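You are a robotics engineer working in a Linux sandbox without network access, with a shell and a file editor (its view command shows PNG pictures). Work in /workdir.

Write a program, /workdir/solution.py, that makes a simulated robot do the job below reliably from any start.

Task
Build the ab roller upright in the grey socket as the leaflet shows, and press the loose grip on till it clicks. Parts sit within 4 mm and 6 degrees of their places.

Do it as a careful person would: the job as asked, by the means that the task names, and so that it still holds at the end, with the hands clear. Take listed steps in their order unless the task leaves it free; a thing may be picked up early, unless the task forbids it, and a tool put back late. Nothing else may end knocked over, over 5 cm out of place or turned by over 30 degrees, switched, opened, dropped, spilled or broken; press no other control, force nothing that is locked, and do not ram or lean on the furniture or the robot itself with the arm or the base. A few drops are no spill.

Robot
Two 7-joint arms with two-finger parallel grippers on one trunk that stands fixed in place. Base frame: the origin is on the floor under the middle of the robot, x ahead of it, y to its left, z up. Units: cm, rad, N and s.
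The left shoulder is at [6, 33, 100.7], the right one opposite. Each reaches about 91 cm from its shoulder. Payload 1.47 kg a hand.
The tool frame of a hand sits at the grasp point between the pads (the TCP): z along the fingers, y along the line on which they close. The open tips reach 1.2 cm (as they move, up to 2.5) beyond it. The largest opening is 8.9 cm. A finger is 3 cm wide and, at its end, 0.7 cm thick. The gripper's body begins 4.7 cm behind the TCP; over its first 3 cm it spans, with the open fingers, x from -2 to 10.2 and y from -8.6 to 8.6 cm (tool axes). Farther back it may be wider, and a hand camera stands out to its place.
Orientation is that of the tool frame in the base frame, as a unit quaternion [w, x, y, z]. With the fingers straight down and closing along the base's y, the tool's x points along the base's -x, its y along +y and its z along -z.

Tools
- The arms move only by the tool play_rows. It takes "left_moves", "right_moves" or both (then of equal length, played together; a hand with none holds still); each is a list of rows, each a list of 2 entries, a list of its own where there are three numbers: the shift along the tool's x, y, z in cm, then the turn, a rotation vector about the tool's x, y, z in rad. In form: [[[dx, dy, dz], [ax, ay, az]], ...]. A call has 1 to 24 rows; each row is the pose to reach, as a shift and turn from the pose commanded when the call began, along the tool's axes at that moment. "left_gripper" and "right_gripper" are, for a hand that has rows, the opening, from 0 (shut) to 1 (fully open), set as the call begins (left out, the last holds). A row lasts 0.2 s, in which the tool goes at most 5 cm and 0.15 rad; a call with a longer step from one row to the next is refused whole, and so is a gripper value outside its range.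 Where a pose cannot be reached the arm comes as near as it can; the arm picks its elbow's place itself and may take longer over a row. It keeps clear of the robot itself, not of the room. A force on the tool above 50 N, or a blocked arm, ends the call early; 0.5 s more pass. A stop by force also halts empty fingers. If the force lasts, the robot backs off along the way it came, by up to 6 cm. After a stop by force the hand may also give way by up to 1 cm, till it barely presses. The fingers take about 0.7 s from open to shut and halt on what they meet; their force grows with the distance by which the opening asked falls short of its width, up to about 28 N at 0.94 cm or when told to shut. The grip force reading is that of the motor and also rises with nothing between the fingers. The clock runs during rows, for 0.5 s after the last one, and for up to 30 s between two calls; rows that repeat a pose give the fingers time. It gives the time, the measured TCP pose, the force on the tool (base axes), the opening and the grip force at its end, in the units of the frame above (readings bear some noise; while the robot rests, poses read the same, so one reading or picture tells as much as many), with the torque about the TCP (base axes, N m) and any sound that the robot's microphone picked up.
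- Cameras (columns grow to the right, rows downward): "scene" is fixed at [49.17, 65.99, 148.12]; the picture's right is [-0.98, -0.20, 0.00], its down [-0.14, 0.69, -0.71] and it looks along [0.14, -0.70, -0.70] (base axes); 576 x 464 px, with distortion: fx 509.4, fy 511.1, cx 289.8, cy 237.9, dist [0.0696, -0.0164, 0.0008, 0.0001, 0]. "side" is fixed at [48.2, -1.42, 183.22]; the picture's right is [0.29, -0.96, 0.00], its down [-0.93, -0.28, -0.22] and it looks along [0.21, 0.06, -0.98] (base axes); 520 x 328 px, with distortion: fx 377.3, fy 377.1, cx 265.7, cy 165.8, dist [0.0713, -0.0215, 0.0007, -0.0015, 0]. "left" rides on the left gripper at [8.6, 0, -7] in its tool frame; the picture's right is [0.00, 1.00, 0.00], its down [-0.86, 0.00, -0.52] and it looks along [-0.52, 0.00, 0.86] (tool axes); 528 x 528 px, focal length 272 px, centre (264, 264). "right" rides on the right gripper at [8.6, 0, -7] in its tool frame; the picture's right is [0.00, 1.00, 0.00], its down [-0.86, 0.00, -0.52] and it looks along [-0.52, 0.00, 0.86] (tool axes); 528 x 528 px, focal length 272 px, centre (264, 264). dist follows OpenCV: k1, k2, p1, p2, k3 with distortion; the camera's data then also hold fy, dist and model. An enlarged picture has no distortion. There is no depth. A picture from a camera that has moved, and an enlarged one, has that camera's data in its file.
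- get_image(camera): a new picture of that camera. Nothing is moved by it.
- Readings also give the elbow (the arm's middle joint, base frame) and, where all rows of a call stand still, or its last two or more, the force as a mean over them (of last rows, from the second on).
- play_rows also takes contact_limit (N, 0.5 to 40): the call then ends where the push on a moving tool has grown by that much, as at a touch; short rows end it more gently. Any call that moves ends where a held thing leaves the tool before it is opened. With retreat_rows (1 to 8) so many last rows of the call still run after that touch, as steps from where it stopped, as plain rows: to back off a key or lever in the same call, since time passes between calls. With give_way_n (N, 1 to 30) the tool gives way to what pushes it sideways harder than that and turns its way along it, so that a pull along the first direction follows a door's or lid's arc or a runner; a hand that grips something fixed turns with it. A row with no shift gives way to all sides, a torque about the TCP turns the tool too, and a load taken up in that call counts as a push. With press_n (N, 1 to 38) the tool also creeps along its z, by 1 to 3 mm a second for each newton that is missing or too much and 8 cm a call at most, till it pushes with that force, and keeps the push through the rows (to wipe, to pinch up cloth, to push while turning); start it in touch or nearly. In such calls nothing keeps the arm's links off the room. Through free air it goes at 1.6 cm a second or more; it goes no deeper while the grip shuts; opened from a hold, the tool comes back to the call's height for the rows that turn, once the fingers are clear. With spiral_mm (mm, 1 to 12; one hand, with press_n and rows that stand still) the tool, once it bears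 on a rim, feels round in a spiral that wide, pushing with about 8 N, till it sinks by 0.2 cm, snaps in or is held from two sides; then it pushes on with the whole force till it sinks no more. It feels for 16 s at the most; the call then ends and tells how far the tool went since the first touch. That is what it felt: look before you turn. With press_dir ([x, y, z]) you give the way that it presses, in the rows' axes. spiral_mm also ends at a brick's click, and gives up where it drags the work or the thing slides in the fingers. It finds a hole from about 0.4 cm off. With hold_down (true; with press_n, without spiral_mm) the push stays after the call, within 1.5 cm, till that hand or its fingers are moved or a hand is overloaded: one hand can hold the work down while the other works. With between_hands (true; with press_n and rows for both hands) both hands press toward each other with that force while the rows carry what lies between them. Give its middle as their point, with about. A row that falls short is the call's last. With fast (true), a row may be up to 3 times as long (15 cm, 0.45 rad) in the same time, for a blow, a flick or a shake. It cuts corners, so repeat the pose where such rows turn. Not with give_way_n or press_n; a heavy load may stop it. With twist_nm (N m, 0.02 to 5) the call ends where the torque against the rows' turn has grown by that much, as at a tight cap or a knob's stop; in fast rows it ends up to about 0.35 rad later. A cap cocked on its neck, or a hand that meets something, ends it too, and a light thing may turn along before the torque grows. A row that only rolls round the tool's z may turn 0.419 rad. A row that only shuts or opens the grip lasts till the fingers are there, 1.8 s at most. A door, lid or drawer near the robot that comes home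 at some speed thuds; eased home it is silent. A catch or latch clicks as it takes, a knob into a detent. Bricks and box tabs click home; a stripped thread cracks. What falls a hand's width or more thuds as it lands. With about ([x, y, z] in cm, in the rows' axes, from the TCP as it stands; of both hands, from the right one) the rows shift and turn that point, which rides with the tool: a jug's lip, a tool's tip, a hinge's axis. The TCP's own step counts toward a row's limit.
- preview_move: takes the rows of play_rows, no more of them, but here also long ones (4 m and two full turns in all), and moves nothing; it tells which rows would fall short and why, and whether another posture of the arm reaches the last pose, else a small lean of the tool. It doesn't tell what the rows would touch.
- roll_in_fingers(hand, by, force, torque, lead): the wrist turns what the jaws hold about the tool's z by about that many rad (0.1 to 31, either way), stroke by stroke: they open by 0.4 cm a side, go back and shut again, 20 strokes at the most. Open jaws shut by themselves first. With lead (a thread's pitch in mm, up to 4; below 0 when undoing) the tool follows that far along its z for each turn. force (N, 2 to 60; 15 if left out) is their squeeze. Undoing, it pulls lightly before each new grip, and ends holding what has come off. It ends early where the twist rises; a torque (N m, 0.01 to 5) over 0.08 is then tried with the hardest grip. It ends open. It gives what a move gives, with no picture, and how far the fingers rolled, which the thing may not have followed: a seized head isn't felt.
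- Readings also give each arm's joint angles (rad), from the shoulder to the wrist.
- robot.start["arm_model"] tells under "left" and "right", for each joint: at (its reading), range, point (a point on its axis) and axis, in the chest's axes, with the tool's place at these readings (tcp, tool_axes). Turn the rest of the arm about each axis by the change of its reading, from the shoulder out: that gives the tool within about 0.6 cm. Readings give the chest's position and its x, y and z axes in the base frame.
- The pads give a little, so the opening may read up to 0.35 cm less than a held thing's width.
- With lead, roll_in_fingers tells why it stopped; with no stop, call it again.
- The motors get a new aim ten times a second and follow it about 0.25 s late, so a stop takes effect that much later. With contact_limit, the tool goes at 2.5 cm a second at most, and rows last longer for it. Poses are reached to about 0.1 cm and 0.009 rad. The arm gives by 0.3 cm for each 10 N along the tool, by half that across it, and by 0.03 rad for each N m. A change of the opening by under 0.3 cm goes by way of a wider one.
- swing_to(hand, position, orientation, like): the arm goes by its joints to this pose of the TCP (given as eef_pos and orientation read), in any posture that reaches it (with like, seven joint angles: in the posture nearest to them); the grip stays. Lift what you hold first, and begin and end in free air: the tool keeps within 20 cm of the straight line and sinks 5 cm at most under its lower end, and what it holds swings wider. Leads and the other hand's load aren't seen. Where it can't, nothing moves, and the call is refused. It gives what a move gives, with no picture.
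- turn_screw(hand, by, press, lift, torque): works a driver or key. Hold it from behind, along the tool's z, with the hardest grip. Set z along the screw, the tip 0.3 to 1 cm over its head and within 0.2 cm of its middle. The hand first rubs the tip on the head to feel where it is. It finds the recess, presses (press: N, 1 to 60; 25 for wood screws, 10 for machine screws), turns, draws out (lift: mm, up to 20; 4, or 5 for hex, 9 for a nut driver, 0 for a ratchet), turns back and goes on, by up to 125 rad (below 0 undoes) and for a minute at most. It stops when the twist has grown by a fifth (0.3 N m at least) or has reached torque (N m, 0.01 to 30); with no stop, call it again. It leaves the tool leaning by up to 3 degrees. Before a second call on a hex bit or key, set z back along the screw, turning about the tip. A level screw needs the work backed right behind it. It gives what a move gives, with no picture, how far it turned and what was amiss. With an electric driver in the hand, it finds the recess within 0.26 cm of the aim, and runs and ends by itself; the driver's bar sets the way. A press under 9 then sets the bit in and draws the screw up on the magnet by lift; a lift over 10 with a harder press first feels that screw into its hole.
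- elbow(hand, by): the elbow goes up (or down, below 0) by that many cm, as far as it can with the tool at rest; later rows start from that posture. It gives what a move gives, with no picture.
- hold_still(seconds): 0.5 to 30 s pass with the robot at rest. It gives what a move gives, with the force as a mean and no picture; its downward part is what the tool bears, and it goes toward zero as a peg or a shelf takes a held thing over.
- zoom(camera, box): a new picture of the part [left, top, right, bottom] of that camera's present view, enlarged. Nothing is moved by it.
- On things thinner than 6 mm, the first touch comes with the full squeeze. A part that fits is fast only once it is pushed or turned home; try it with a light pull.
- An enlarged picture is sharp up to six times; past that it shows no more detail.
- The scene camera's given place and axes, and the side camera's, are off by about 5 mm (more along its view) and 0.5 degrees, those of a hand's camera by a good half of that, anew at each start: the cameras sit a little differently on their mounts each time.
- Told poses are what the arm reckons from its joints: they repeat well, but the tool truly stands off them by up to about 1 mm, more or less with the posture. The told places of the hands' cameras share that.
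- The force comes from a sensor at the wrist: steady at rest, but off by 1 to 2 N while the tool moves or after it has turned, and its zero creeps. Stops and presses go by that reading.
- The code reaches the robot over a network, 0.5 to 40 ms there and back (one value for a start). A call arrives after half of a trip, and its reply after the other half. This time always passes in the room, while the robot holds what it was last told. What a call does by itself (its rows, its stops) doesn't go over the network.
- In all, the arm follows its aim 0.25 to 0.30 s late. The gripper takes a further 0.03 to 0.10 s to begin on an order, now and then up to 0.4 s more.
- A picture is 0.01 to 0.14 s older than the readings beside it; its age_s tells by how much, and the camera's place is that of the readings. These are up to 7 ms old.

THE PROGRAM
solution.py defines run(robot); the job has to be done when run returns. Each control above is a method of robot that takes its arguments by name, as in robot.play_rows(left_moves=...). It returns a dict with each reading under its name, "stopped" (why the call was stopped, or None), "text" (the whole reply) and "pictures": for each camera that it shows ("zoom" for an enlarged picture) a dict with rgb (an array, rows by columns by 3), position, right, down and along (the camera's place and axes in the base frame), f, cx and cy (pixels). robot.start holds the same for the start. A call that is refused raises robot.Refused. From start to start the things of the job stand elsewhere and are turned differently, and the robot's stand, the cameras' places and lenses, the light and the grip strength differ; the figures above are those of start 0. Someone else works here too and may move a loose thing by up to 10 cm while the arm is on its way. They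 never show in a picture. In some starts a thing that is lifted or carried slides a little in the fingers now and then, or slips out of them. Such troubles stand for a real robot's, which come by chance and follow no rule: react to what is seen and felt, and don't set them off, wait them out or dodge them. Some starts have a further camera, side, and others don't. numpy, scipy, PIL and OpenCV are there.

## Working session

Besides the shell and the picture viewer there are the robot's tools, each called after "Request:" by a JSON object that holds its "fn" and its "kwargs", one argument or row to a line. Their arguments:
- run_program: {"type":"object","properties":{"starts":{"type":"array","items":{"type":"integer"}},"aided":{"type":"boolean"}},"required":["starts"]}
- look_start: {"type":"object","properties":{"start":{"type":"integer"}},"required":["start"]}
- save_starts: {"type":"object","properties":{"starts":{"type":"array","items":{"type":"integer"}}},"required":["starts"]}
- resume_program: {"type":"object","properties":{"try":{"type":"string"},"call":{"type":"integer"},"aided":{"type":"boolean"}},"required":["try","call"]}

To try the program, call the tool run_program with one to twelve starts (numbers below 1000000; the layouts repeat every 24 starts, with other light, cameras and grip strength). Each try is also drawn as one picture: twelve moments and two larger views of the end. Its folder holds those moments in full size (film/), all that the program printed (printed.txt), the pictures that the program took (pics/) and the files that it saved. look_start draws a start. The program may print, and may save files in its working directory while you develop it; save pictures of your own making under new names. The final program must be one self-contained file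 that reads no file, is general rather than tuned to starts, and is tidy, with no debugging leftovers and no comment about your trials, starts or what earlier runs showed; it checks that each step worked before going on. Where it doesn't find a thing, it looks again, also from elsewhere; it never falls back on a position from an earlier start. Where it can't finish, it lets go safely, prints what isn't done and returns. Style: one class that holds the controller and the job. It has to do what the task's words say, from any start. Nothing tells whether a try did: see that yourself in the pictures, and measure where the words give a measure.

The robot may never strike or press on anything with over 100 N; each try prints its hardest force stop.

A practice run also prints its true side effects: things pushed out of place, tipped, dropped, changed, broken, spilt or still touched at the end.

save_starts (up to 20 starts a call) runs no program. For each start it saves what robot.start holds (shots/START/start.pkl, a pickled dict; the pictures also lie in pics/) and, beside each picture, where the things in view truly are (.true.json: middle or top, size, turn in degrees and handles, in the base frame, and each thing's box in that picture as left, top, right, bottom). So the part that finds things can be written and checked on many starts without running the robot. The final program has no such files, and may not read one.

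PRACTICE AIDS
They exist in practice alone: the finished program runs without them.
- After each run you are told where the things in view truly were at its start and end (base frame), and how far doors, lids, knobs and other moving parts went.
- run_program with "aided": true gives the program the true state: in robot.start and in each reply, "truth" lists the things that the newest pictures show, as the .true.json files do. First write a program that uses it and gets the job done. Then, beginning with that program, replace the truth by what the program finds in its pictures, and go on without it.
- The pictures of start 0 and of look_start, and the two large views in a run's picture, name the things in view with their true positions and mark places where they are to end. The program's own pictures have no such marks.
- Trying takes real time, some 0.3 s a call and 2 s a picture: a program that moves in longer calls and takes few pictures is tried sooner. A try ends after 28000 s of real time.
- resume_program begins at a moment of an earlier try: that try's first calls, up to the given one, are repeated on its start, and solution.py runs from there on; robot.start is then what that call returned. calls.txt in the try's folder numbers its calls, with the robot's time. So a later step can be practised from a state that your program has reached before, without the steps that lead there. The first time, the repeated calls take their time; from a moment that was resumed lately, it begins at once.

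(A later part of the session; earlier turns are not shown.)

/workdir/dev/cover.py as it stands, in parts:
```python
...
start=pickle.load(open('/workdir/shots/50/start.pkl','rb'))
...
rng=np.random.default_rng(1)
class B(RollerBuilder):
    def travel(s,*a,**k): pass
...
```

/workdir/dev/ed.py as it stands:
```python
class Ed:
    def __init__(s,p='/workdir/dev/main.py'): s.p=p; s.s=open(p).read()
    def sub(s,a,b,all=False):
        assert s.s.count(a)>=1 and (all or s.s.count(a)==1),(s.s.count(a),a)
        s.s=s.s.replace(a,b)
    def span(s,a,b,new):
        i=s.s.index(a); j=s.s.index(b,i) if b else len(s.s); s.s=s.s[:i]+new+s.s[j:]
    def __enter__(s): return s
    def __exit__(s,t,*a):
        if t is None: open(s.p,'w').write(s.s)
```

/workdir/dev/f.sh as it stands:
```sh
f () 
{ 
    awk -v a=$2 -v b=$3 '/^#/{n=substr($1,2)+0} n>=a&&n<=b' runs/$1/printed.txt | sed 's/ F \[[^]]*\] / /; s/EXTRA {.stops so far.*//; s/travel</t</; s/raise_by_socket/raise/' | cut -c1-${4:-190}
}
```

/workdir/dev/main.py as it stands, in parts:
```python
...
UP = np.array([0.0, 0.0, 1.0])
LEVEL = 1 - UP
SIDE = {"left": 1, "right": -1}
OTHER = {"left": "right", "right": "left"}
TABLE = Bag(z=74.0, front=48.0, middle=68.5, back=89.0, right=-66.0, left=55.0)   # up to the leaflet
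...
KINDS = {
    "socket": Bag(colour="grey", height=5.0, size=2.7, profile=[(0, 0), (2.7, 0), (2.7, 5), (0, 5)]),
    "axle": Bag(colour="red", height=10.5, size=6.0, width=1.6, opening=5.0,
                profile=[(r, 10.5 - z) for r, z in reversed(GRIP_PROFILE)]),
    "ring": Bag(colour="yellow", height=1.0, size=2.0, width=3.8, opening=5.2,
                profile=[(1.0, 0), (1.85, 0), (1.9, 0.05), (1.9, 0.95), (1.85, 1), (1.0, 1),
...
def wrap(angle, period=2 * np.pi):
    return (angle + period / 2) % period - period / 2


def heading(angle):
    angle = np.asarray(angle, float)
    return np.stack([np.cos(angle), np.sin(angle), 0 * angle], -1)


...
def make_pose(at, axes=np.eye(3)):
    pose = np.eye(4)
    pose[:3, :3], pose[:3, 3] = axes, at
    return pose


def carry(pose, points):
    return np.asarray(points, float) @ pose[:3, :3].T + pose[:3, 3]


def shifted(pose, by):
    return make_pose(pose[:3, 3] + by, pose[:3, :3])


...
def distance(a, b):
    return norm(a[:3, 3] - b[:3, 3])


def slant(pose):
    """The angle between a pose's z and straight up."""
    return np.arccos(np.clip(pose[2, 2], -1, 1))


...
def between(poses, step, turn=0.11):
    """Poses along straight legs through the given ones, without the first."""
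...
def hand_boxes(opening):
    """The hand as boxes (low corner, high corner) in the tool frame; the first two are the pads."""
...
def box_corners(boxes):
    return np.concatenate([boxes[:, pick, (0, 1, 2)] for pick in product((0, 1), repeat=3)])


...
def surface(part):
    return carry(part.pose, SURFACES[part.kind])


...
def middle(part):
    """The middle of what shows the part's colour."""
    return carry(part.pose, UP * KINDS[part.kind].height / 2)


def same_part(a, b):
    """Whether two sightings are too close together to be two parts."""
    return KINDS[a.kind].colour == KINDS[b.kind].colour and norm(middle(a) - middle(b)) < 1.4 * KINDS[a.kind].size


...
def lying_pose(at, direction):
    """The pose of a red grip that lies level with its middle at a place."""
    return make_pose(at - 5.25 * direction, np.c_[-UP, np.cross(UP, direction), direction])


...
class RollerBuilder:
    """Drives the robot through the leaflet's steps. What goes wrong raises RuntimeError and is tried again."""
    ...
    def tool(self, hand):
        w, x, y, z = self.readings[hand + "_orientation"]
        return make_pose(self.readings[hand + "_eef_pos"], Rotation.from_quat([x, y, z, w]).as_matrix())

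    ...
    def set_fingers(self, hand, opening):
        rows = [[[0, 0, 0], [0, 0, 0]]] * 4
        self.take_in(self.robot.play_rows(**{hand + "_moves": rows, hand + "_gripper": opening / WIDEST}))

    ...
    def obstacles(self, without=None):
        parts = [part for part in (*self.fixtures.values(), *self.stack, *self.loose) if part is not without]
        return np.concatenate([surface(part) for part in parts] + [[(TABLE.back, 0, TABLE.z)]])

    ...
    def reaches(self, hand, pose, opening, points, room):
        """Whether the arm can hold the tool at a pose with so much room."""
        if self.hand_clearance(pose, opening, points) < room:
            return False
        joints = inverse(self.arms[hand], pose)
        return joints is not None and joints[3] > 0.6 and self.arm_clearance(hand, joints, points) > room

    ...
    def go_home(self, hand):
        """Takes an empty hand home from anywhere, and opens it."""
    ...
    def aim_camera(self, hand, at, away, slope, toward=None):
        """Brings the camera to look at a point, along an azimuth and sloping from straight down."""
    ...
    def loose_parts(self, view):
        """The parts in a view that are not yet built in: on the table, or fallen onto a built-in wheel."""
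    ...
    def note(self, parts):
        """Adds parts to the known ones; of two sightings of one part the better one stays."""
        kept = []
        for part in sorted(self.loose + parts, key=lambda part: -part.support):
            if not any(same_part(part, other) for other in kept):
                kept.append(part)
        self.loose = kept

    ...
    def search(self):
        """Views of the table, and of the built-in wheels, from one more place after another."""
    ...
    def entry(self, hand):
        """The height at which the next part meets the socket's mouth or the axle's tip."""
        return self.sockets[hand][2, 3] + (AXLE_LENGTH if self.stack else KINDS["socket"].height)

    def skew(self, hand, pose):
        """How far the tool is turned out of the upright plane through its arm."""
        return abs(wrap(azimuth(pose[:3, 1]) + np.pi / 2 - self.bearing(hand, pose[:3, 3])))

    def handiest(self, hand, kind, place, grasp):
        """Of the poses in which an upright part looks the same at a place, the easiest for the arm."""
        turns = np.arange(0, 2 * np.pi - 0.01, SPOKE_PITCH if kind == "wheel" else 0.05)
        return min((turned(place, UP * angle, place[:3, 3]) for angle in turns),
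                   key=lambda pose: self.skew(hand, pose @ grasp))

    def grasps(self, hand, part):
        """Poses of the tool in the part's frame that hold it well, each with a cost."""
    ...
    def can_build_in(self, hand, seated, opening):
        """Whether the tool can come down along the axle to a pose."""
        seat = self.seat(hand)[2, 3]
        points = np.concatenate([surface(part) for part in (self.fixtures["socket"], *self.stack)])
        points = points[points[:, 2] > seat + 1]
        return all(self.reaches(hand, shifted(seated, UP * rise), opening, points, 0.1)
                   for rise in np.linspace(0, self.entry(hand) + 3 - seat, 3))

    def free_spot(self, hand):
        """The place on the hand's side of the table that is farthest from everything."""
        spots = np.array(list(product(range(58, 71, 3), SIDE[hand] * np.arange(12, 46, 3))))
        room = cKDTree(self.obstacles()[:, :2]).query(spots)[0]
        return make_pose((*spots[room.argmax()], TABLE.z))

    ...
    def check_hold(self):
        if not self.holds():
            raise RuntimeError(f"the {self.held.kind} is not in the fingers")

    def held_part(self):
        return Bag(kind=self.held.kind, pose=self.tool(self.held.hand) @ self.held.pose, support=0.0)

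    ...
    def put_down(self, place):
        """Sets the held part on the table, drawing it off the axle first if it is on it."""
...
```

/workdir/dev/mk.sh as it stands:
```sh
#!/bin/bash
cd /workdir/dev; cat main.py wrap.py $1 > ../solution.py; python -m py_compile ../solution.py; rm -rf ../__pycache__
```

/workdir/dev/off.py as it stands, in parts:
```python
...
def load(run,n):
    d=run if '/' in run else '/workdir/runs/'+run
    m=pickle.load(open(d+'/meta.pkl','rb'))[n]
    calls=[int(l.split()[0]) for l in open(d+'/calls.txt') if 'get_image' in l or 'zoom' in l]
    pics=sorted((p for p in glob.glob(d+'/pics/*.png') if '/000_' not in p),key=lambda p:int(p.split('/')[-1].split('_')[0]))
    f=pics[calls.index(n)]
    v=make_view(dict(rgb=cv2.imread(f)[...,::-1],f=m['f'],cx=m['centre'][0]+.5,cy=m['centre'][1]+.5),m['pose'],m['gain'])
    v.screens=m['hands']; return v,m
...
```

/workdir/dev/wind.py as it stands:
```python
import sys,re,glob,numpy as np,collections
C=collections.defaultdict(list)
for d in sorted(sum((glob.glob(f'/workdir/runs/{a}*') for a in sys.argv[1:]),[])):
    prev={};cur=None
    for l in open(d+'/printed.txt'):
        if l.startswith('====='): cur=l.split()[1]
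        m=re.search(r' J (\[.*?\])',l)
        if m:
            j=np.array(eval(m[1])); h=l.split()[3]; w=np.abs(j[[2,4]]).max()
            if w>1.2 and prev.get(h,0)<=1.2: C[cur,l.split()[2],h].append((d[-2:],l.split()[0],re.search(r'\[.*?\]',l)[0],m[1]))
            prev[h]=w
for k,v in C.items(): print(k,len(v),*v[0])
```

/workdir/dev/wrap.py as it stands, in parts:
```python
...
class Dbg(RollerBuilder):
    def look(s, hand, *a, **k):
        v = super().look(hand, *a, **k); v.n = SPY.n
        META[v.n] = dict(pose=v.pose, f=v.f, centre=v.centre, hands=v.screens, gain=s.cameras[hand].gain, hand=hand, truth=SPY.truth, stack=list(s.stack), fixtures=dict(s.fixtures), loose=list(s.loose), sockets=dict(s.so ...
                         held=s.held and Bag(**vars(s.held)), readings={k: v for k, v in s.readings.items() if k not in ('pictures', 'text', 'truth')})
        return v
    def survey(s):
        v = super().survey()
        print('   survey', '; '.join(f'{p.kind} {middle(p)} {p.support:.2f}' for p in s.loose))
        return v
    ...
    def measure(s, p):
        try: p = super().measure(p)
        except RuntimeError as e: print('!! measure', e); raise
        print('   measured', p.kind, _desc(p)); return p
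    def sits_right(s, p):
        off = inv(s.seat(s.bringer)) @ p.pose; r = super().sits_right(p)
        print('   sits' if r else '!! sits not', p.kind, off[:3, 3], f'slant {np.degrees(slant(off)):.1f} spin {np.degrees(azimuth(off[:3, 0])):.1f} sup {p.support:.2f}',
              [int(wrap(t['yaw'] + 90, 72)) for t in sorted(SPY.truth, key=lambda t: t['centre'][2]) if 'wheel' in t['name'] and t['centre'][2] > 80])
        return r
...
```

```bash
cd /workdir; cat > /tmp/e.py <<'E'
from ed import Ed
with Ed() as e:
    e.span('''    def plan_grasp(self''','''    def can_build_in''','''    def misses_at(self, point, axes=None):
        """How often taking a part has failed near a point in this step, and with the tool turned like that."""
        return sum(norm(pose[:3, 3] - point) < 9 and (axes is None or norm(pose[:3, :3] - axes) < 0.5)
                   for pose in self.misses)

    def plan_grasp(self, part, built_in):
        """The hand, grasp, opening and way out to take a part with, and the seat to bring it to.

        Where no grasp serves for building the part in, the seat is None: it has to be put down and taken anew.
        """
        kind, options = KINDS[part.kind], []
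        for hand in SIDE:
            for cost, grasp in self.grasps(hand, part):
                pose = part.pose @ grasp
                cost += max(0, -SIDE[hand] * pose[1, 3]) / 8 + 2 * self.misses_at(pose[:3, 3], pose[:3, :3])
                cost += self.skew(hand, pose) * (0.3 if slant(part.pose) > 0.7 else 1)
                if carry(pose, box_corners(hand_boxes(kind.width)))[:, 2].min() > TABLE.z:
                    outs = [part.pose[:3, 2]] if part.kind == "wheel" else [UP, -pose[:3, 2]]
                    options += [Bag(cost=cost + 1.5 * i, hand=hand, grasp=grasp, out=out) for i, out in enumerate(outs)]
        options.sort(key=lambda option: option.cost)
        points = self.obstacles(without=part)
        points = points[points[:, 2] > surface(part)[:, 2].min() + 0.4]
        makeshift = None
        for (opening, room), option in product(((kind.opening, 0.35), (kind.width + 0.8, 0.1)), options):
            hand, grasp = option.hand, option.grasp
            way = [shifted(part.pose @ grasp, option.out * by) for by in (0, 2.5, 6)]
            if all(self.reaches(hand, pose, opening, points, room) for pose in way):
                seat = self.seat(hand) if built_in else self.handiest(hand, part.kind, self.seat(hand), grasp)
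                plan = Bag(part=part, built_in=built_in, opening=opening, seat=seat, **vars(option))
                if built_in or self.can_build_in(hand, seat @ grasp, kind.width):
                    return plan
                makeshift = makeshift or plan
        if makeshift is None or part.kind == "axle":
            raise RuntimeError(f"the {part.kind} lies where no hand can take it")
        makeshift.seat = None
        return makeshift

''')
    e.sub('''        """Whether the tool can come down along the axle to a pose."""
''','''        """Whether the tool, with its camera on top, can come down along the axle to a pose."""
''')
    e.sub('''        return all(self.reaches(hand, shifted(seated, UP * rise), opening, points, 0.1)
                   for rise in np.linspace(0, self.entry(hand) + 3 - seat, 3))
''','''        way = [shifted(seated, UP * rise) for rise in np.linspace(0, self.entry(hand) + 3 - seat, 3)]
        return (seated[2, 0] > 0 and seated[2, 2] < 0.3
                and all(self.reaches(hand, pose, opening, points, 0.1) for pose in way))
''')
    e.span('''    def free_spot(self''','''    # ------------------------------------------------------------ handling''','''    def free_spot(self):
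        """A pose for the held part on its hand's side of the table, as far as can be from everything."""
        held = self.held
        spots = np.array(list(product(range(61, 71, 3), SIDE[held.hand] * np.arange(12, 46, 3), [TABLE.z])))
        spot = spots[cKDTree(self.obstacles() * LEVEL).query(spots * LEVEL)[0].argmax()]
        lying = held.kind == "grip" and slant(held.origin) > 0.7
        place = lying_pose(spot + 2 * UP, heading(0)) if lying else make_pose(spot)
        return self.handiest(held.hand, held.kind, place, inv(held.pose))

''')
    e.sub('''            held = self.held
            if held.seat is None:
                self.put_down(self.handiest(held.hand, kind, self.free_spot(held.hand), inv(held.pose)))
''','''            if self.held.seat is None:
                self.put_down(self.free_spot())
''')
    e.sub('''        self.go_home(OTHER[hand])
        self.travel(hand, shifted(pose, rise * plan.out), plan.opening)''','''        self.misses.append(pose)
        self.go_home(OTHER[hand])
        self.travel(hand, shifted(pose, rise * plan.out), plan.opening)''')
    e.sub('''        self.move(hand, shifted(pose, (0.4 if built_in else 5) * UP), step=1.0)
        self.check_hold()
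''','''        lift = 0.4 * UP if built_in else 5 * (UP if part.kind == "wheel" else plan.out)
        self.move(hand, shifted(pose, lift), step=1.0)
        self.check_hold()
        self.misses.pop()
''')
    e.sub('''        self.clicked = False

    # ---''','''        self.misses = []         # the tool's poses at which taking a part has failed in this step
        self.vain_searches = 0
        self.clicked = False

    # ---''')
    e.sub('''            self.bringer = None
            return
        if part:''','''            self.bringer, self.misses, self.vain_searches = None, [], 0
            return
        if part:''')
    e.span('''        self.survey()
        for view in chain([None]''','''    def measure''','''        self.survey()
        tried = []
        for view in chain([None], self.search()):
            if view:
                self.note(self.loose_parts(view))
            sightings = [part for part in self.loose if part.kind == kind and part.support > 0.1
                         and sum(same_part(part, other) for other in tried) < 2]
            sightings.sort(key=lambda part: (part.support < 0.5, self.misses_at(middle(part)) // 2,
                                             distance(part.pose, self.sockets["left"])))
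            for sighting in sightings:
                tried.append(sighting)
                with suppress(RuntimeError):
                    return self.plan_grasp(self.measure(sighting), built_in=False)
        self.vain_searches += 1
        raise RuntimeError(f"no loose {kind} is to be seen where a hand can take it")

''')
    e.sub('''            self.aim_camera(hand, middle(part), 17 + size, 0.4)
            views.append(self.look(hand, part))
''','''            with suppress(RuntimeError):
                self.aim_camera(hand, middle(part), 17 + size, 0.4)
                views.append(self.look(hand, part))
''')
    e.sub('''            if done():
                return True
        return False
''','''            if done() or self.vain_searches >= SEARCHES:
                break
        return done()
''')
    e.sub('''TRIES = 12
''','''TRIES, SEARCHES = 14, 3     # for each step
''')
E
export PYTHONPATH=dev:$PYTHONPATH; python -B /tmp/e.py
cat > dev/fault.py <<'E'

# ======================= development fault injection =======================
FAULT_STEPS = [5, 5, 5, 5]
FAULT_PHASES = [('cross', 0, 1), ('rise', 0.2, 1), ('rise', 0.2, 1)]
class Faulty:
    def __init__(s, robot):
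        s.r = robot; s.start = robot.start; s.Refused = robot.Refused
        s.rng = np.random.default_rng(int(robot.start['pictures']['left']['rgb'].sum()))
        s.todo = [(i, *(lambda p: (p[0], s.rng.uniform(*p[1:])))(FAULT_PHASES[s.rng.integers(len(FAULT_PHASES))])) for i in FAULT_STEPS]
        print('FAULTS', s.todo)
    def __getattr__(s, name): return getattr(s.r, name)
_move = RollerBuilder.move
def move(s, hand, *poses, step=2.5, opening=None, limit=None):
    who = sys._getframe(1).f_code.co_name; n = len(s.stack)
    if who == 'travel' and s.bringer: who = 'cross'
    elif who == 'travel' and poses[-1][2, 3] > s.tool(hand)[2, 3] + 10: who = 'rise'
    FAULTY.todo = [t for t in FAULTY.todo if t[0] >= n]
    if s.held and s.held.hand == hand and FAULTY.todo and FAULTY.todo[0][:2] == (n, who):
        path = between([s.tool(hand), *poses], min(step, 1))
        k = max(1, int(FAULTY.todo.pop(0)[2] * len(path)))
        stopped = _move(s, hand, *path[:k], step=step * 1.05, limit=limit)
        if stopped: return stopped
        print('!! FAULT', s.held.kind, 'at', s.held_part().pose[:3, 3].round(1))
        s.set_fingers(hand, s.opening(hand) + 1.2); s.set_fingers(hand, 0)
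        return 'stopped in row 1: injected'
    return _move(s, hand, *poses, step=step, opening=opening, limit=limit)
Dbg.move = move
_run = run
def run(robot):
    global FAULTY
    FAULTY = Faulty(robot); _run(FAULTY)
E
python - <<'E'
import sys; sys.path.insert(0,'/workdir/dev')
from ed import Ed
with Ed('/workdir/dev/wrap.py') as e:
    e.sub('''    def sits_right(s''','''    def plan_grasp(s, part, built_in):
        try: p = super().plan_grasp(part, built_in)
        except RuntimeError as e: print('!! plan', middle(part).round(1), e); raise
        print('   plan' if p.seat is not None else '!! makeshift', p.hand, f'cost {p.cost:.1f} lean {np.arctan2(p.grasp[2, 0], -p.grasp[2, 2]):.2f} out {p.out} at {middle(part).round(1)}'); return p
    def sits_right(s''')
E
dev/mk.sh fault.py; python -B dev/cover.py grip 5 20 25
```

```text
[84.1 -1.1] -27 see NONE 10.6
[77.2  8. ] -65 see makeshift 11.4
[83.8 -5.5] -28 see NONE 7.7
[80.5  1.8] -87 see NONE 5.6
[82.1  0.2] 94 see NONE 8.8
[79.1  1.8] -77 see NONE 4.8
grip 5 {'see NONE': 5, 'see ok': 14, 'see makeshift': 1}
```

Request:
{"fn": "run_program", "kwargs": {
  "starts": [55,56,57,58],
  "aided": true
}}

```text
start 55: the program ran to its end; ended at 668 s after 382 calls; force stops 0; side effects: none; picture: runs/021_start55/film.png
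truly, at the start (base frame, cm): roller axle middle [55.0, 20.2, 77.5], turned 9.0 degrees; spacer ring middle [58.3, -22.7, 74.5], turned -29.0 degrees; roller wheel middle [73.0, 18.7, 75.5], turned -163.0 degrees; roller wheel middle [76.6, -32.7, 75.5], turned -17.0 degrees; spacer ring middle [53.8, -32.8, 74.5], turned -51.0 degrees; roller grip middle [68.9, -46.5, 79.2], turned -88.0 degrees; axle rest middle [54.8, 22.2, 75.7], turned -81.0 degrees
truly, at the end (base frame, cm): roller axle middle [71.0, -5.9, 88.5], turned -26.0 degrees; spacer ring middle [71.0, -6.0, 86.5], turned 2.0 degrees; roller wheel middle [71.1, -6.0, 88.5], turned -161.0 degrees; roller wheel middle [71.0, -6.0, 91.5], turned -17.0 degrees; spacer ring middle [71.0, -6.0, 93.5], turned -29.0 degrees; roller grip middle [71.0, -5.9, 99.3], turned -160.0 degrees; axle rest middle [54.7, 22.2, 75.7], turned -81.0 degrees
                                                                                                                                                                                                                                                                                                                                                                                                                                                                                                                                                                                                                                                                                                                                                                                                                                                                                                                                                                                                                                                                                                                                                                                                                                                                                                                                                                                                                                                                                                                               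                                                                                                                                                                                                                                                                                                                                                                                                                                                                                                                                                                                                                                                                                                                                                                                                                                                                                                                                                                                                                                                                 end

start 56: the program ran to its end; ended at 726 s after 427 calls; force stops 0; side effects: none; picture: runs/021_start56/film.png
truly, at the start (base frame, cm): roller axle middle [55.9, 11.1, 77.5], turned 10.0 degrees; spacer ring middle [61.0, -21.8, 74.5], turned -24.0 degrees; roller wheel middle [74.8, 20.1, 75.5], turned -123.0 degrees; roller wheel middle [76.1, -27.1, 75.5], turned -28.0 degrees; spacer ring middle [59.6, -31.4, 74.5], turned -72.0 degrees; roller grip middle [53.8, -42.2, 79.2], turned -104.0 degrees; axle rest middle [55.6, 13.1, 75.7], turned -80.0 degrees
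truly, at the end (base frame, cm): roller axle middle [71.0, -6.0, 88.5], turned -27.0 degrees; spacer ring middle [71.0, -5.9, 86.5], turned -14.0 degrees; roller wheel middle [71.0, -6.0, 91.5], turned -162.0 degrees; roller wheel middle [71.0, -6.0, 88.5], turned -17.0 degrees; spacer ring middle [71.0, -5.9, 93.5], turned -27.0 degrees; roller grip middle [71.0, -6.0, 99.3], turned 166.0 degrees; axle rest middle [55.6, 13.1, 75.7], turned -80.0 degrees
                                                                                                                                                                                                                                                                                                                                                                                                                                                                                                                                                                                                                                                                                                                                                                                                                                                                                                                                                                                                                                                                                                                                                                                                                                                                                                                                                                                                                                                                                                                                                                                                                                                                                                                                                                                                                                                                                                                                                                                                                 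                                                                                                                                                                                                                                                                                                                                                                                                                                                                                                                                                                               end

start 57: the program ran to its end; ended at 685 s after 395 calls; force stops 0; side effects: none; picture: runs/021_start57/film.png
truly, at the start (base frame, cm): roller axle middle [54.8, 15.7, 77.5], turned 6.0 degrees; spacer ring middle [53.9, -12.4, 74.5], turned -62.0 degrees; roller wheel middle [76.0, 19.0, 75.5], turned -153.0 degrees; roller wheel middle [74.5, -23.7, 75.5], turned -64.0 degrees; spacer ring middle [52.5, -25.2, 74.5], turned -40.0 degrees; roller grip middle [63.9, -44.4, 79.2], turned -62.0 degrees; axle rest middle [54.6, 17.7, 75.7], turned -84.0 degrees
truly, at the end (base frame, cm): roller axle middle [71.0, -6.1, 88.5], turned -22.0 degrees; spacer ring middle [71.0, -6.0, 86.5], turned -60.0 degrees; roller wheel middle [71.0, -6.1, 91.5], turned -163.0 degrees; roller wheel middle [71.0, -6.0, 88.5], turned -89.0 degrees; spacer ring middle [71.1, -6.1, 93.5], turned -24.0 degrees; roller grip middle [71.0, -6.1, 99.3], turned 163.0 degrees; axle rest middle [54.6, 17.7, 75.7], turned -84.0 degrees
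                                                                                                                                                                                                                                                                                                                                                                                                                                                                                                                                                                                                                                                                                                                                                                                                                                                                                                                                                                                                                                                                                                                                                                                                                                                                                                                                                                                                                                                                                                                                                                                                                                                                                                                                                                                                                                                                                                                                                                                                                                                                                                                                                                                                                                                                                                                                                                                                                                                                                                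                                                                                                end

start 58: the program ran to its end; ended at 672 s after 420 calls; force stops 0; side effects: roller grip on the floor; picture: runs/021_start58/film.png
truly, at the start (base frame, cm): roller axle middle [56.0, 19.7, 77.5], turned -11.0 degrees; spacer ring middle [54.7, -20.4, 74.5], turned -57.0 degrees; roller wheel middle [76.0, 25.2, 75.5], turned -164.0 degrees; roller wheel middle [75.9, -29.8, 75.5], turned -28.0 degrees; spacer ring middle [54.3, -27.2, 74.5], turned -51.0 degrees; roller grip middle [62.3, -44.9, 79.2], turned -68.0 degrees; axle rest middle [56.5, 21.7, 75.7], turned -101.0 degrees
truly, at the end (base frame, cm): roller axle middle [71.0, -6.0, 88.5], turned -20.0 degrees; spacer ring middle [71.0, -6.1, 86.5], turned -51.0 degrees; roller wheel middle [71.0, -6.1, 91.5], turned -163.0 degrees; roller wheel middle [71.0, -6.1, 88.5], turned -17.0 degrees; spacer ring middle [71.0, -6.1, 93.5], turned -36.0 degrees; roller grip middle [33.5, 35.0, 1.8], turned 169.0 degrees; axle rest middle [56.4, 21.8, 75.7], turned -101.0 degrees
                                                                                                                                                                                                                                                                                                                                                                                                                                                                                                                                                                                                                                                                                                                                                                                                                                                                                                                                                                                                                                                                                                                                                                                                                                                      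                                                                                                                                                                                                                                                                                                                                                                                                                                                                                                                                                                                                                                                                                                                                                                                                                                                                                                                                                                                                                                                                                                                                                                                                                                                                                                                                          end
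```

```bash
cd /workdir; python dev/sum.py 021; for s in 55 56 57 58; do echo S$s; awk '/===== grip/{p=1} p' runs/021_start$s/printed.txt | grep -E "plan|FAULT|makeshift|measured" | cut -c1-150; done
```

```text
021_start55 | T:ring is no longer where it was. | !! FAULT grip at [ 74.4 -22.5  98.4] | !! makeshift right cost 3.2 lean 2.00 out [0. 0. 1.] at [ 81.2 -23.3  75.7] | !! FAULT grip at [ 73.5 -21.2 105.3] | !! FAULT grip at [ 80.5 -32.7  92.5] | !! makeshift right cost 5.9 lean 2.00 out [-0.09 -0.4   0.91] at [ 76.6 -16.8  75.7] | #309 grip put_down STOP in row 23 (right) | !! FAULT grip at [ 73.  -23.2 102.9] | Done
      max|j3,j5,j7| [1.7 2.2 1.9] unwinds 52 [('1.0', '[1]'), ('1.0', '[1, 0]')]
021_start56 | T:ring is no longer where it was. | !! FAULT grip at [ 76.2 -21.1 105.1] | !! FAULT grip at [ 71.5 -21.7  99.5] | !! FAULT grip at [ 74.9 -17.6 105.2] | #303 grip travel STOP in row 15 (right hand): the arm was blocked; th | T:right hand did not arrive (stopped in row 15 (right hand): the arm was blocked; the commanded pos | T:right hand did not arrive (it fell short). | #306 grip put_down STOP in row 23 (right) EXTRA {'stop | #329 grip travel STOP in row 15 (right hand): the arm was blocked; th | T:right hand did not arrive (stopped in row 15 (right hand): the arm was blocked; the commanded pos | T:right hand did not arrive (it fell short). | #332 grip put_down STOP in row 23 (right) EXTRA {'stop | !! FAULT grip at [ 75.7 -19.4 105.1] | #392 grip take STOP in row 11 (right) EXTRA {'stop | Done
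      max|j3,j5,j7| [2.9 2.2 2.2] unwinds 64 [('1.0', '[1]'), ('0.5', '[1, 0]')]
021_start57 | #99 wheel SLIP at [67.96, -16.67, 106.94] | #118 wheel SLIP at [68.64, -16.65, 96.22] | #229 grip SLIP at [70.1, -22.65, 92.59] | !! FAULT grip at [ 71.6  -7.8 105.1] | T:right hand did not arrive (stopped in row 1: injected). | #263 grip put_down STOP in row 5 (right) | !! FAULT grip at [ 71.3 -22.7  87.3] | !! makeshift right cost 3.1 lean 2.00 out [0. 0. 1.] at [ 77.8 -21.7  75.7] | #307 grip put_down STOP in row 23 (right) | !! FAULT grip at [ 60.3 -38.6  86.7] | !! plan [ 74.5 -40.9  79.2] the grip lies where no hand can take it | !! makeshift right cost 4.3 lean 2.40 out [0. 0. 1.] at [ 74.5 -40.9  79.2] | #351 grip SLIP at [60.14, -35.37, 94.59] | Done
      max|j3,j5,j7| [0.6 0.8 1.6] unwinds 43 [('1.0', '[1]'), ('-0.5', '[1, -1]')]
021_start58 | #102 wheel SLIP at [69.45, -16.79, 82.16] | #122 wheel slid [-0.1  0.1  0.4] tilt 4 in travel<raise_by_socket<bring | !! FAULT grip at [ 75.3 -19.6 105.1] | #254 grip SLIP at [82.33, -24.46, 82.55] | !! FAULT grip at [ 69.4 -18.6 105.2] | !! FAULT grip at [ 74.7 -21.4 101.3] | Trouble: no loose grip is to be seen where a hand can take it. | Trouble: no loose grip is to be seen where a hand can take it. | Not done: grip not built in.
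      max|j3,j5,j7| [0.6 1.2 1.6] unwinds 56 [('2.0', '[2]'), ('0.5', '[2, 0]')]
S55
   measured grip [ 68.82 -46.47  79.13] z [-0.19  0.26 57.3 ] yaw 0 sup 0.97 err [-0.08  0.03 -0.07] tilt 0 yaw -88.0
   plan right cost -2.2 lean 1.10 out [0. 0. 1.] at [ 68.8 -46.5  79.1]
!! FAULT grip at [ 74.4 -22.5  98.4]
   measured grip [ 81.21 -23.29  75.68] z [56.75 -6.73 -4.24] yaw 174 sup 0.91 err [-0.09 -0.09 -0.12] tilt 94 yaw -98.0
!! makeshift right cost 3.2 lean 2.00 out [0. 0. 1.] at [ 81.2 -23.3  75.7]
   measured grip [ 61.   -46.23  75.6 ] z [ 55.36 -14.14  -4.34] yaw 166 sup 0.91 err [-0.1  -0.03 -0.2 ] tilt 94 yaw -105.0
   plan right cost 1.8 lean 1.35 out [0. 0. 1.] at [ 61.  -46.2  75.6]
!! FAULT grip at [ 73.5 -21.2 105.3]
   measured grip [ 86.92 -36.41  75.65] z [-23.43  52.15  -3.78] yaw -66 sup 0.98 err [-0.08 -0.11 -0.15] tilt 94 yaw 35.0
   plan right cost 3.1 lean 1.35 out [0. 0. 1.] at [ 86.9 -36.4  75.6]
!! FAULT grip at [ 80.5 -32.7  92.5]
   measured grip [ 76.6  -16.78  75.67] z [41.05 39.73 -4.45] yaw -135 sup 0.93 err [-0.1  -0.08 -0.13] tilt 94 yaw -43.0
!! makeshift right cost 5.9 lean 2.00 out [-0.09 -0.4   0.91] at [ 76.6 -16.8  75.7]
   measured grip [ 61.14 -45.86  75.63] z [ 55.55 -13.41  -4.23] yaw 167 sup 0.87 err [-0.06 -0.06 -0.17] tilt 94 yaw -99.0
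   plan right cost 1.8 lean 1.35 out [0. 0. 1.] at [ 61.1 -45.9  75.6]
!! FAULT grip at [ 73.  -23.2 102.9]
   measured grip [ 62.98 -44.99  75.67] z [24.55 51.6  -4.26] yaw -115 sup 0.94 err [-0.12 -0.09 -0.13] tilt 94 yaw 86.0
   plan right cost 2.0 lean 1.15 out [0. 0. 1.] at [ 63.  -45.   75.7]
S56
   measured grip [ 53.99 -42.18  79.34] z [-0.32  0.06 57.3 ] yaw -0 sup 0.74 err [0.19 0.02 0.14] tilt 0 yaw -104.0
   plan right cost -2.2 lean 1.10 out [0. 0. 1.] at [ 54.  -42.2  79.3]
!! FAULT grip at [ 76.2 -21.1 105.1]
   measured grip [ 75.19 -27.85  75.98] z [ -7.44 -56.66  -4.15] yaw 83 sup 0.87 err [0.09 0.05 0.18] tilt 94 yaw 13.0
   plan right cost 1.9 lean 1.35 out [0. 0. 1.] at [ 75.2 -27.9  76. ]
!! FAULT grip at [ 71.5 -21.7  99.5]
   measured grip [ 72.12 -22.71  79.37] z [-0.3 -0.1 57.3] yaw 0 sup 0.61 err [0.12 0.09 0.17] tilt 0 yaw -28.0
   plan right cost -2.2 lean 1.10 out [0. 0. 1.] at [ 72.1 -22.7  79.4]
!! FAULT grip at [ 74.9 -17.6 105.2]
   measured grip [ 75.02 -17.81  79.38] z [-0.33 -0.19 57.3 ] yaw 0 sup 0.66 err [0.12 0.09 0.18] tilt 0 yaw -27.0
   plan right cost -1.6 lean 1.10 out [0. 0. 1.] at [ 75.  -17.8  79.4]
Trouble: the right hand did not arrive (stopped in row 15 (right hand): the arm was blocked; the commanded pose is now the measured one).
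   measured grip [ 75.08 -17.75  79.36] z [-0.29 -0.09 57.3 ] yaw 0 sup 0.71 err [0.18 0.15 0.16] tilt 0 yaw -27.0
   plan right cost -1.6 lean 1.10 out [0. 0. 1.] at [ 75.1 -17.8  79.4]
Trouble: the right hand did not arrive (stopped in row 15 (right hand): the arm was blocked; the commanded pose is now the measured one).
   measured grip [ 75.05 -17.77  79.34] z [-0.23 -0.09 57.3 ] yaw 0 sup 0.76 err [0.15 0.13 0.14] tilt 0 yaw -27.0
   plan right cost -1.6 lean 1.10 out [0. 0. 1.] at [ 75.1 -17.8  79.3]
!! FAULT grip at [ 75.7 -19.4 105.1]
   measured grip [ 69.23 -17.91  75.84] z [-55.4   13.76  -4.96] yaw -14 sup 0.98 err [0.13 0.09 0.04] tilt 94 yaw -107.0
   plan right cost 4.6 lean 1.15 out [-0.52 -0.1   0.85] at [ 69.2 -17.9  75.8]
S57
   measured grip [ 63.94 -44.37  79.18] z [-0.21  0.14 57.3 ] yaw 0 sup 1.00 err [ 0.04  0.03 -0.02] tilt 0 yaw -62.0
   plan right cost -2.2 lean 1.10 out [0. 0. 1.] at [ 63.9 -44.4  79.2]
   measured grip [ 69.27 -22.68  79.15] z [-0.31  0.07 57.3 ] yaw 0 sup 1.00 err [-0.03  0.02 -0.05] tilt 0 yaw -37.0
   plan right cost -2.2 lean 1.10 out [0. 0. 1.] at [ 69.3 -22.7  79.2]
!! FAULT grip at [ 71.6  -7.8 105.1]
   measured grip [ 69.44 -22.8   79.15] z [-0.28  0.12 57.3 ] yaw 0 sup 1.00 err [ 0.04  0.   -0.05] tilt 0 yaw -36.0
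   plan right cost -2.2 lean 1.10 out [0. 0. 1.] at [ 69.4 -22.8  79.2]
!! FAULT grip at [ 71.3 -22.7  87.3]
   measured grip [ 77.77 -21.68  75.74] z [56.44  9.05 -3.99] yaw -171 sup 0.93 err [ 0.07  0.02 -0.06] tilt 94 yaw -84.0
!! makeshift right cost 3.1 lean 2.00 out [0. 0. 1.] at [ 77.8 -21.7  75.7]
   measured grip [ 60.94 -46.21  75.66] z [ 55.56 -13.52  -3.65] yaw 167 sup 0.93 err [ 0.04 -0.01 -0.14] tilt 93 yaw -107.0
   plan right cost 1.6 lean 1.15 out [0. 0. 1.] at [ 60.9 -46.2  75.7]
!! FAULT grip at [ 60.3 -38.6  86.7]
   measured grip [ 74.54 -40.87  79.17] z [  0.12  -0.07 -57.3 ] yaw 0 sup 1.00 err [ 0.04  0.03 -0.03] tilt 180 yaw -145.0
!! plan [ 74.5 -40.9  79.2] the grip lies where no hand can take it
   measured grip [ 74.52 -40.9   79.16] z [  0.14  -0.18 -57.3 ] yaw 0 sup 1.00 err [ 0.02  0.   -0.04] tilt 180 yaw -145.0
!! makeshift right cost 4.3 lean 2.40 out [0. 0. 1.] at [ 74.5 -40.9  79.2]
   measured grip [ 71.3  -38.92  75.7 ] z [-29.41  49.06  -3.47] yaw -59 sup 1.00 err [-0.   -0.02 -0.1 ] tilt 94 yaw -154.0
   plan right cost 2.3 lean 1.15 out [0. 0. 1.] at [ 71.3 -38.9  75.7]
S58
   measured grip [ 62.33 -44.97  79.27] z [-0.29  0.2  57.3 ] yaw 0 sup 1.00 err [ 0.03 -0.07  0.07] tilt 0 yaw -68.0
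   plan right cost -2.2 lean 1.10 out [0. 0. 1.] at [ 62.3 -45.   79.3]
!! FAULT grip at [ 75.3 -19.6 105.1]
   measured grip [ 82.56 -23.47  75.84] z [ 49.59 -28.39  -4.29] yaw 150 sup 0.82 err [ 0.06 -0.07  0.04] tilt 94 yaw -137.0
   plan right cost 3.9 lean 1.60 out [0. 0. 1.] at [ 82.6 -23.5  75.8]
   measured grip [ 84.11 -20.3   75.8 ] z [ 43.68 -36.88  -3.99] yaw 140 sup 0.81 err [ 0.01 -0.1   0.  ] tilt 94 yaw -123.0
   plan right cost 6.0 lean 1.60 out [0. 0. 1.] at [ 84.1 -20.3  75.8]
!! FAULT grip at [ 69.4 -18.6 105.2]
   measured grip [ 64.31 -23.72  75.75] z [-27.25 -50.25  -3.9 ] yaw 62 sup 0.99 err [ 0.01 -0.02 -0.05] tilt 94 yaw 150.0
   plan right cost 2.3 lean 1.15 out [0. 0. 1.] at [ 64.3 -23.7  75.7]
!! FAULT grip at [ 74.7 -21.4 101.3]
```

```bash
cd /workdir; . dev/f.sh; f 021_start56 296 307 250; python dev/wind.py 021 | cut -c1-220 | head -30
```

```text
#296 477.0 t<take r [74.52, -18.14, 88.38] J [2.3, -1.1, -2.0, 1.9, -0.0, -0.1, -1.2] w 6.0 0.1   
#297 478.0 t<take r [74.73, -18.22, 88.41] J [2.3, -1.1, -2.0, 1.9, -0.0, -0.1, -1.2] w 6.0 0.0   
   fit take grip pic 298 [ 74.74 -17.79  79.38] z [-0.33 -0.19 57.3 ] yaw 0 sup 1.00 err [-0.16  0.11  0.18] tilt 0 yaw -27.0
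#299 482.1 take r [74.38, -18.14, 81.47] J [2.3, -1.3, -2.0, 1.9, -0.1, -0.1, -1.3] w 6.0 0.0   
#300 483.9 set_fingers<take r [74.37, -18.13, 81.47] J [2.3, -1.3, -2.0, 1.9, -0.1, -0.1, -1.3] w 2.96 28.4   
#301 485.6 take r [74.33, -18.21, 86.35] J [2.3, -1.2, -2.0, 1.9, -0.0, -0.1, -1.2] w 2.96 27.4 IN [-1.7  0.1  1.4] tilt 1  
#302 487.6 t<raise<bring r [68.53, -23.12, 86.37] J [2.1, -1.1, -1.9, 2.2, -0.1, -0.2, -1.2] w 2.96 27.9 IN [-1.8  0.2  1.5] tilt 1  
#303 492.0 t<raise<bring r [76.14, -24.12, 112.12] J [3.0, -0.3, -2.9, 1.9, -0.5, -0.1, 0.4] w 2.96 28.2 IN [-1.5  0.2  1.4] tilt 0 STOP in row 15 (right hand): the arm was blocked; the commanded p 
Trouble: the right hand did not arrive (stopped in row 15 (right hand): the arm was blocked; the commanded pose is now the measured one).
===== grip 5
#304 498.2 t<put_down<free_hand r [74.07, -20.71, 84.84] J [2.2, -1.3, -2.0, 1.8, -1.0, -0.0, -0.4] w 2.96 28.0 IN [-1.7  0.1  1.5] tilt 1  
Trouble: the right hand did not arrive (it fell short).
===== grip 5
#305 499.6 t<put_down<free_hand r [74.27, -18.05, 85.45] J [2.3, -1.3, -2.0, 1.8, -1.0, -0.0, -0.4] w 2.96 27.6 IN [-1.8  0.1  1.4] tilt 0  
#306 504.9 put_down<free_hand r [74.45, -18.15, 81.49] J [2.3, -1.4, -2.1, 1.7, -1.0, -0.1, -0.4] w 2.96 27.6 IN [-1.7  0.1  1.5] tilt 1 STOP in row 23 (right hand): touch; the 
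#307 506.6 set_fingers<let_go<put_down r [74.45, -18.15, 81.49] J [2.3, -1.4, -2.1, 1.7, -1.0, -0.1, -0.4] w 6.04 0.0 IN [-1.8  0.2  1.5] tilt 0  
('grip', 'travel<aim_camera<watch', 'l') 2 55 #251 [62.25, -6.42, 117.51] [-1.3, -0.6, 1.7, 1.8, 1.9, 0.3, -1.4]
('grip', 'travel<take', 'r') 4 56 #296 [74.52, -18.14, 88.38] [2.3, -1.1, -2.0, 1.9, -0.0, -0.1, -1.2]
```

```bash
cd /workdir; . dev/f.sh; f 021_start56 288 296 150; f 021_start55 248 256 150; grep -E "^(296|303) " runs/021_start56/calls.txt | cut -c1-300; python - <<'E'
import pickle
s=pickle.load(open('/workdir/shots/50/start.pkl','rb')); print(s['arm_model']['right']['range'])
E
```

```text
#289 464.6 t<aim_camera<measure r [69.85, -18.88, 98.51] J [0.3, 0.4, -0.0, 1.6, 0.0, 0.8, 0.0] w 8.88 0.1   
#291 467.0 t<aim_camera<measure r [64.54, -20.18, 98.65] J [0.2, 0.1, -0.0, 2.3, 0.1, 0.1, -0.1] w 8.88 0.1   
#292 468.6 t<aim_camera<measure r [64.59, -20.03, 89.29] J [0.2, 0.3, 0.0, 2.3, 0.1, -0.2, -0.1] w 8.88 0.1   
   fit measure grip pic 293 [ 75.02 -17.81  79.38] z [-0.33 -0.19 57.3 ] yaw 0 sup 0.66 err [0.12 0.09 0.18] tilt 0 yaw -27.0
   measured grip [ 75.02 -17.81  79.38] z [-0.33 -0.19 57.3 ] yaw 0 sup 0.66 err [0.12 0.09 0.18] tilt 0 yaw -27.0
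   plan right cost -1.6 lean 1.10 out [0. 0. 1.] at [ 75.  -17.8  79.4]
#294 472.4 t<take r [43.92, -28.9, 106.98] J [0.5, -0.9, -0.3, 2.7, -0.5, 0.7, 0.4] w 6.0 0.1   
#295 473.7 swing<unwind<travel r [43.96, -28.9, 106.98] J [0.1, -0.8, 0.0, 2.7, -0.0, 0.6, 0.0] w 6.0 0.1   
#296 477.0 t<take r [74.52, -18.14, 88.38] J [2.3, -1.1, -2.0, 1.9, -0.0, -0.1, -1.2] w 6.0 0.1   
#248 419.2 t<raise<bring r [68.52, -23.14, 81.83] J [0.1, 1.1, 0.1, 0.8, -0.1, 1.6, 0.0] w 2.96 25.9 IN [-1.5 -0.   1.6] tilt 93  
#249 423.2 t<raise<bring r [72.45, -23.28, 112.28] J [0.6, 0.2, -0.5, 2.1, -0.1, -0.5, 0.2] w 2.96 26.2 IN [-1.4 -0.   1.7] tilt 1  
#250 424.5 swing<unwind<travel r [72.45, -23.32, 112.35] J [0.2, 0.2, -0.1, 2.1, 0.1, -0.5, -0.1] w 2.96 25.4 IN [-1.5 -0.1  1.7] tilt 1  
#251 429.2 t<aim_camera<watch l [62.25, -6.42, 117.51] J [-1.3, -0.6, 1.7, 1.8, 1.9, 0.3, -1.4] w 8.89 0.1 IN [-1.5 -0.1  1.7] tilt 1  
   fit see_held grip pic 252 [ 73.69 -23.18 110.62] z [-1.56  0.55 57.28] yaw 7 sup 1.00 err [-0.11 -0.08  0.12] tilt 1 yaw -68.0
#253 431.5 t<aim_camera<watch l [61.71, 8.36, 109.57] J [-1.1, -0.6, 1.4, 2.1, 2.2, 0.3, -1.8] w 8.89 0.2 IN [-1.5 -0.   1.7] tilt 1  
#254 432.7 t<bring r [72.14, -21.32, 112.23] J [0.3, 0.2, -0.1, 2.1, 0.1, -0.5, -0.1] w 2.96 25.4 IN [-1.5 -0.   1.7] tilt 1  
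!! FAULT grip at [ 73.5 -21.2 105.3]
#255 434.3 set_fingers<t<bring r [72.14, -21.34, 112.22] J [0.3, 0.2, -0.1, 2.1, 0.1, -0.5, -0.1] w 4.11 0.0 IN [-32.7  16.2  21.4] tilt 94  EXTRA {'h
#256 436.1 set_fingers<t<bring r [72.14, -21.33, 112.22] J [0.3, 0.2, -0.1, 2.1, 0.1, -0.5, -0.1] w 0.0 13.2 IN [-33.   16.5  20.2] tilt 94  
Trouble: the grip is not in the fingers.
===== grip 5
296 477.0 s play_rows
303 492.0 s play_rows
[[-3.05433, 3.05433], [-2.02458, 2.05949], [-3.05433, 3.05433], [-0.05236, 3.15905], [-3.05433, 3.05433], [-1.65806, 3.10669], [-3.05433, 3.05433]]
```

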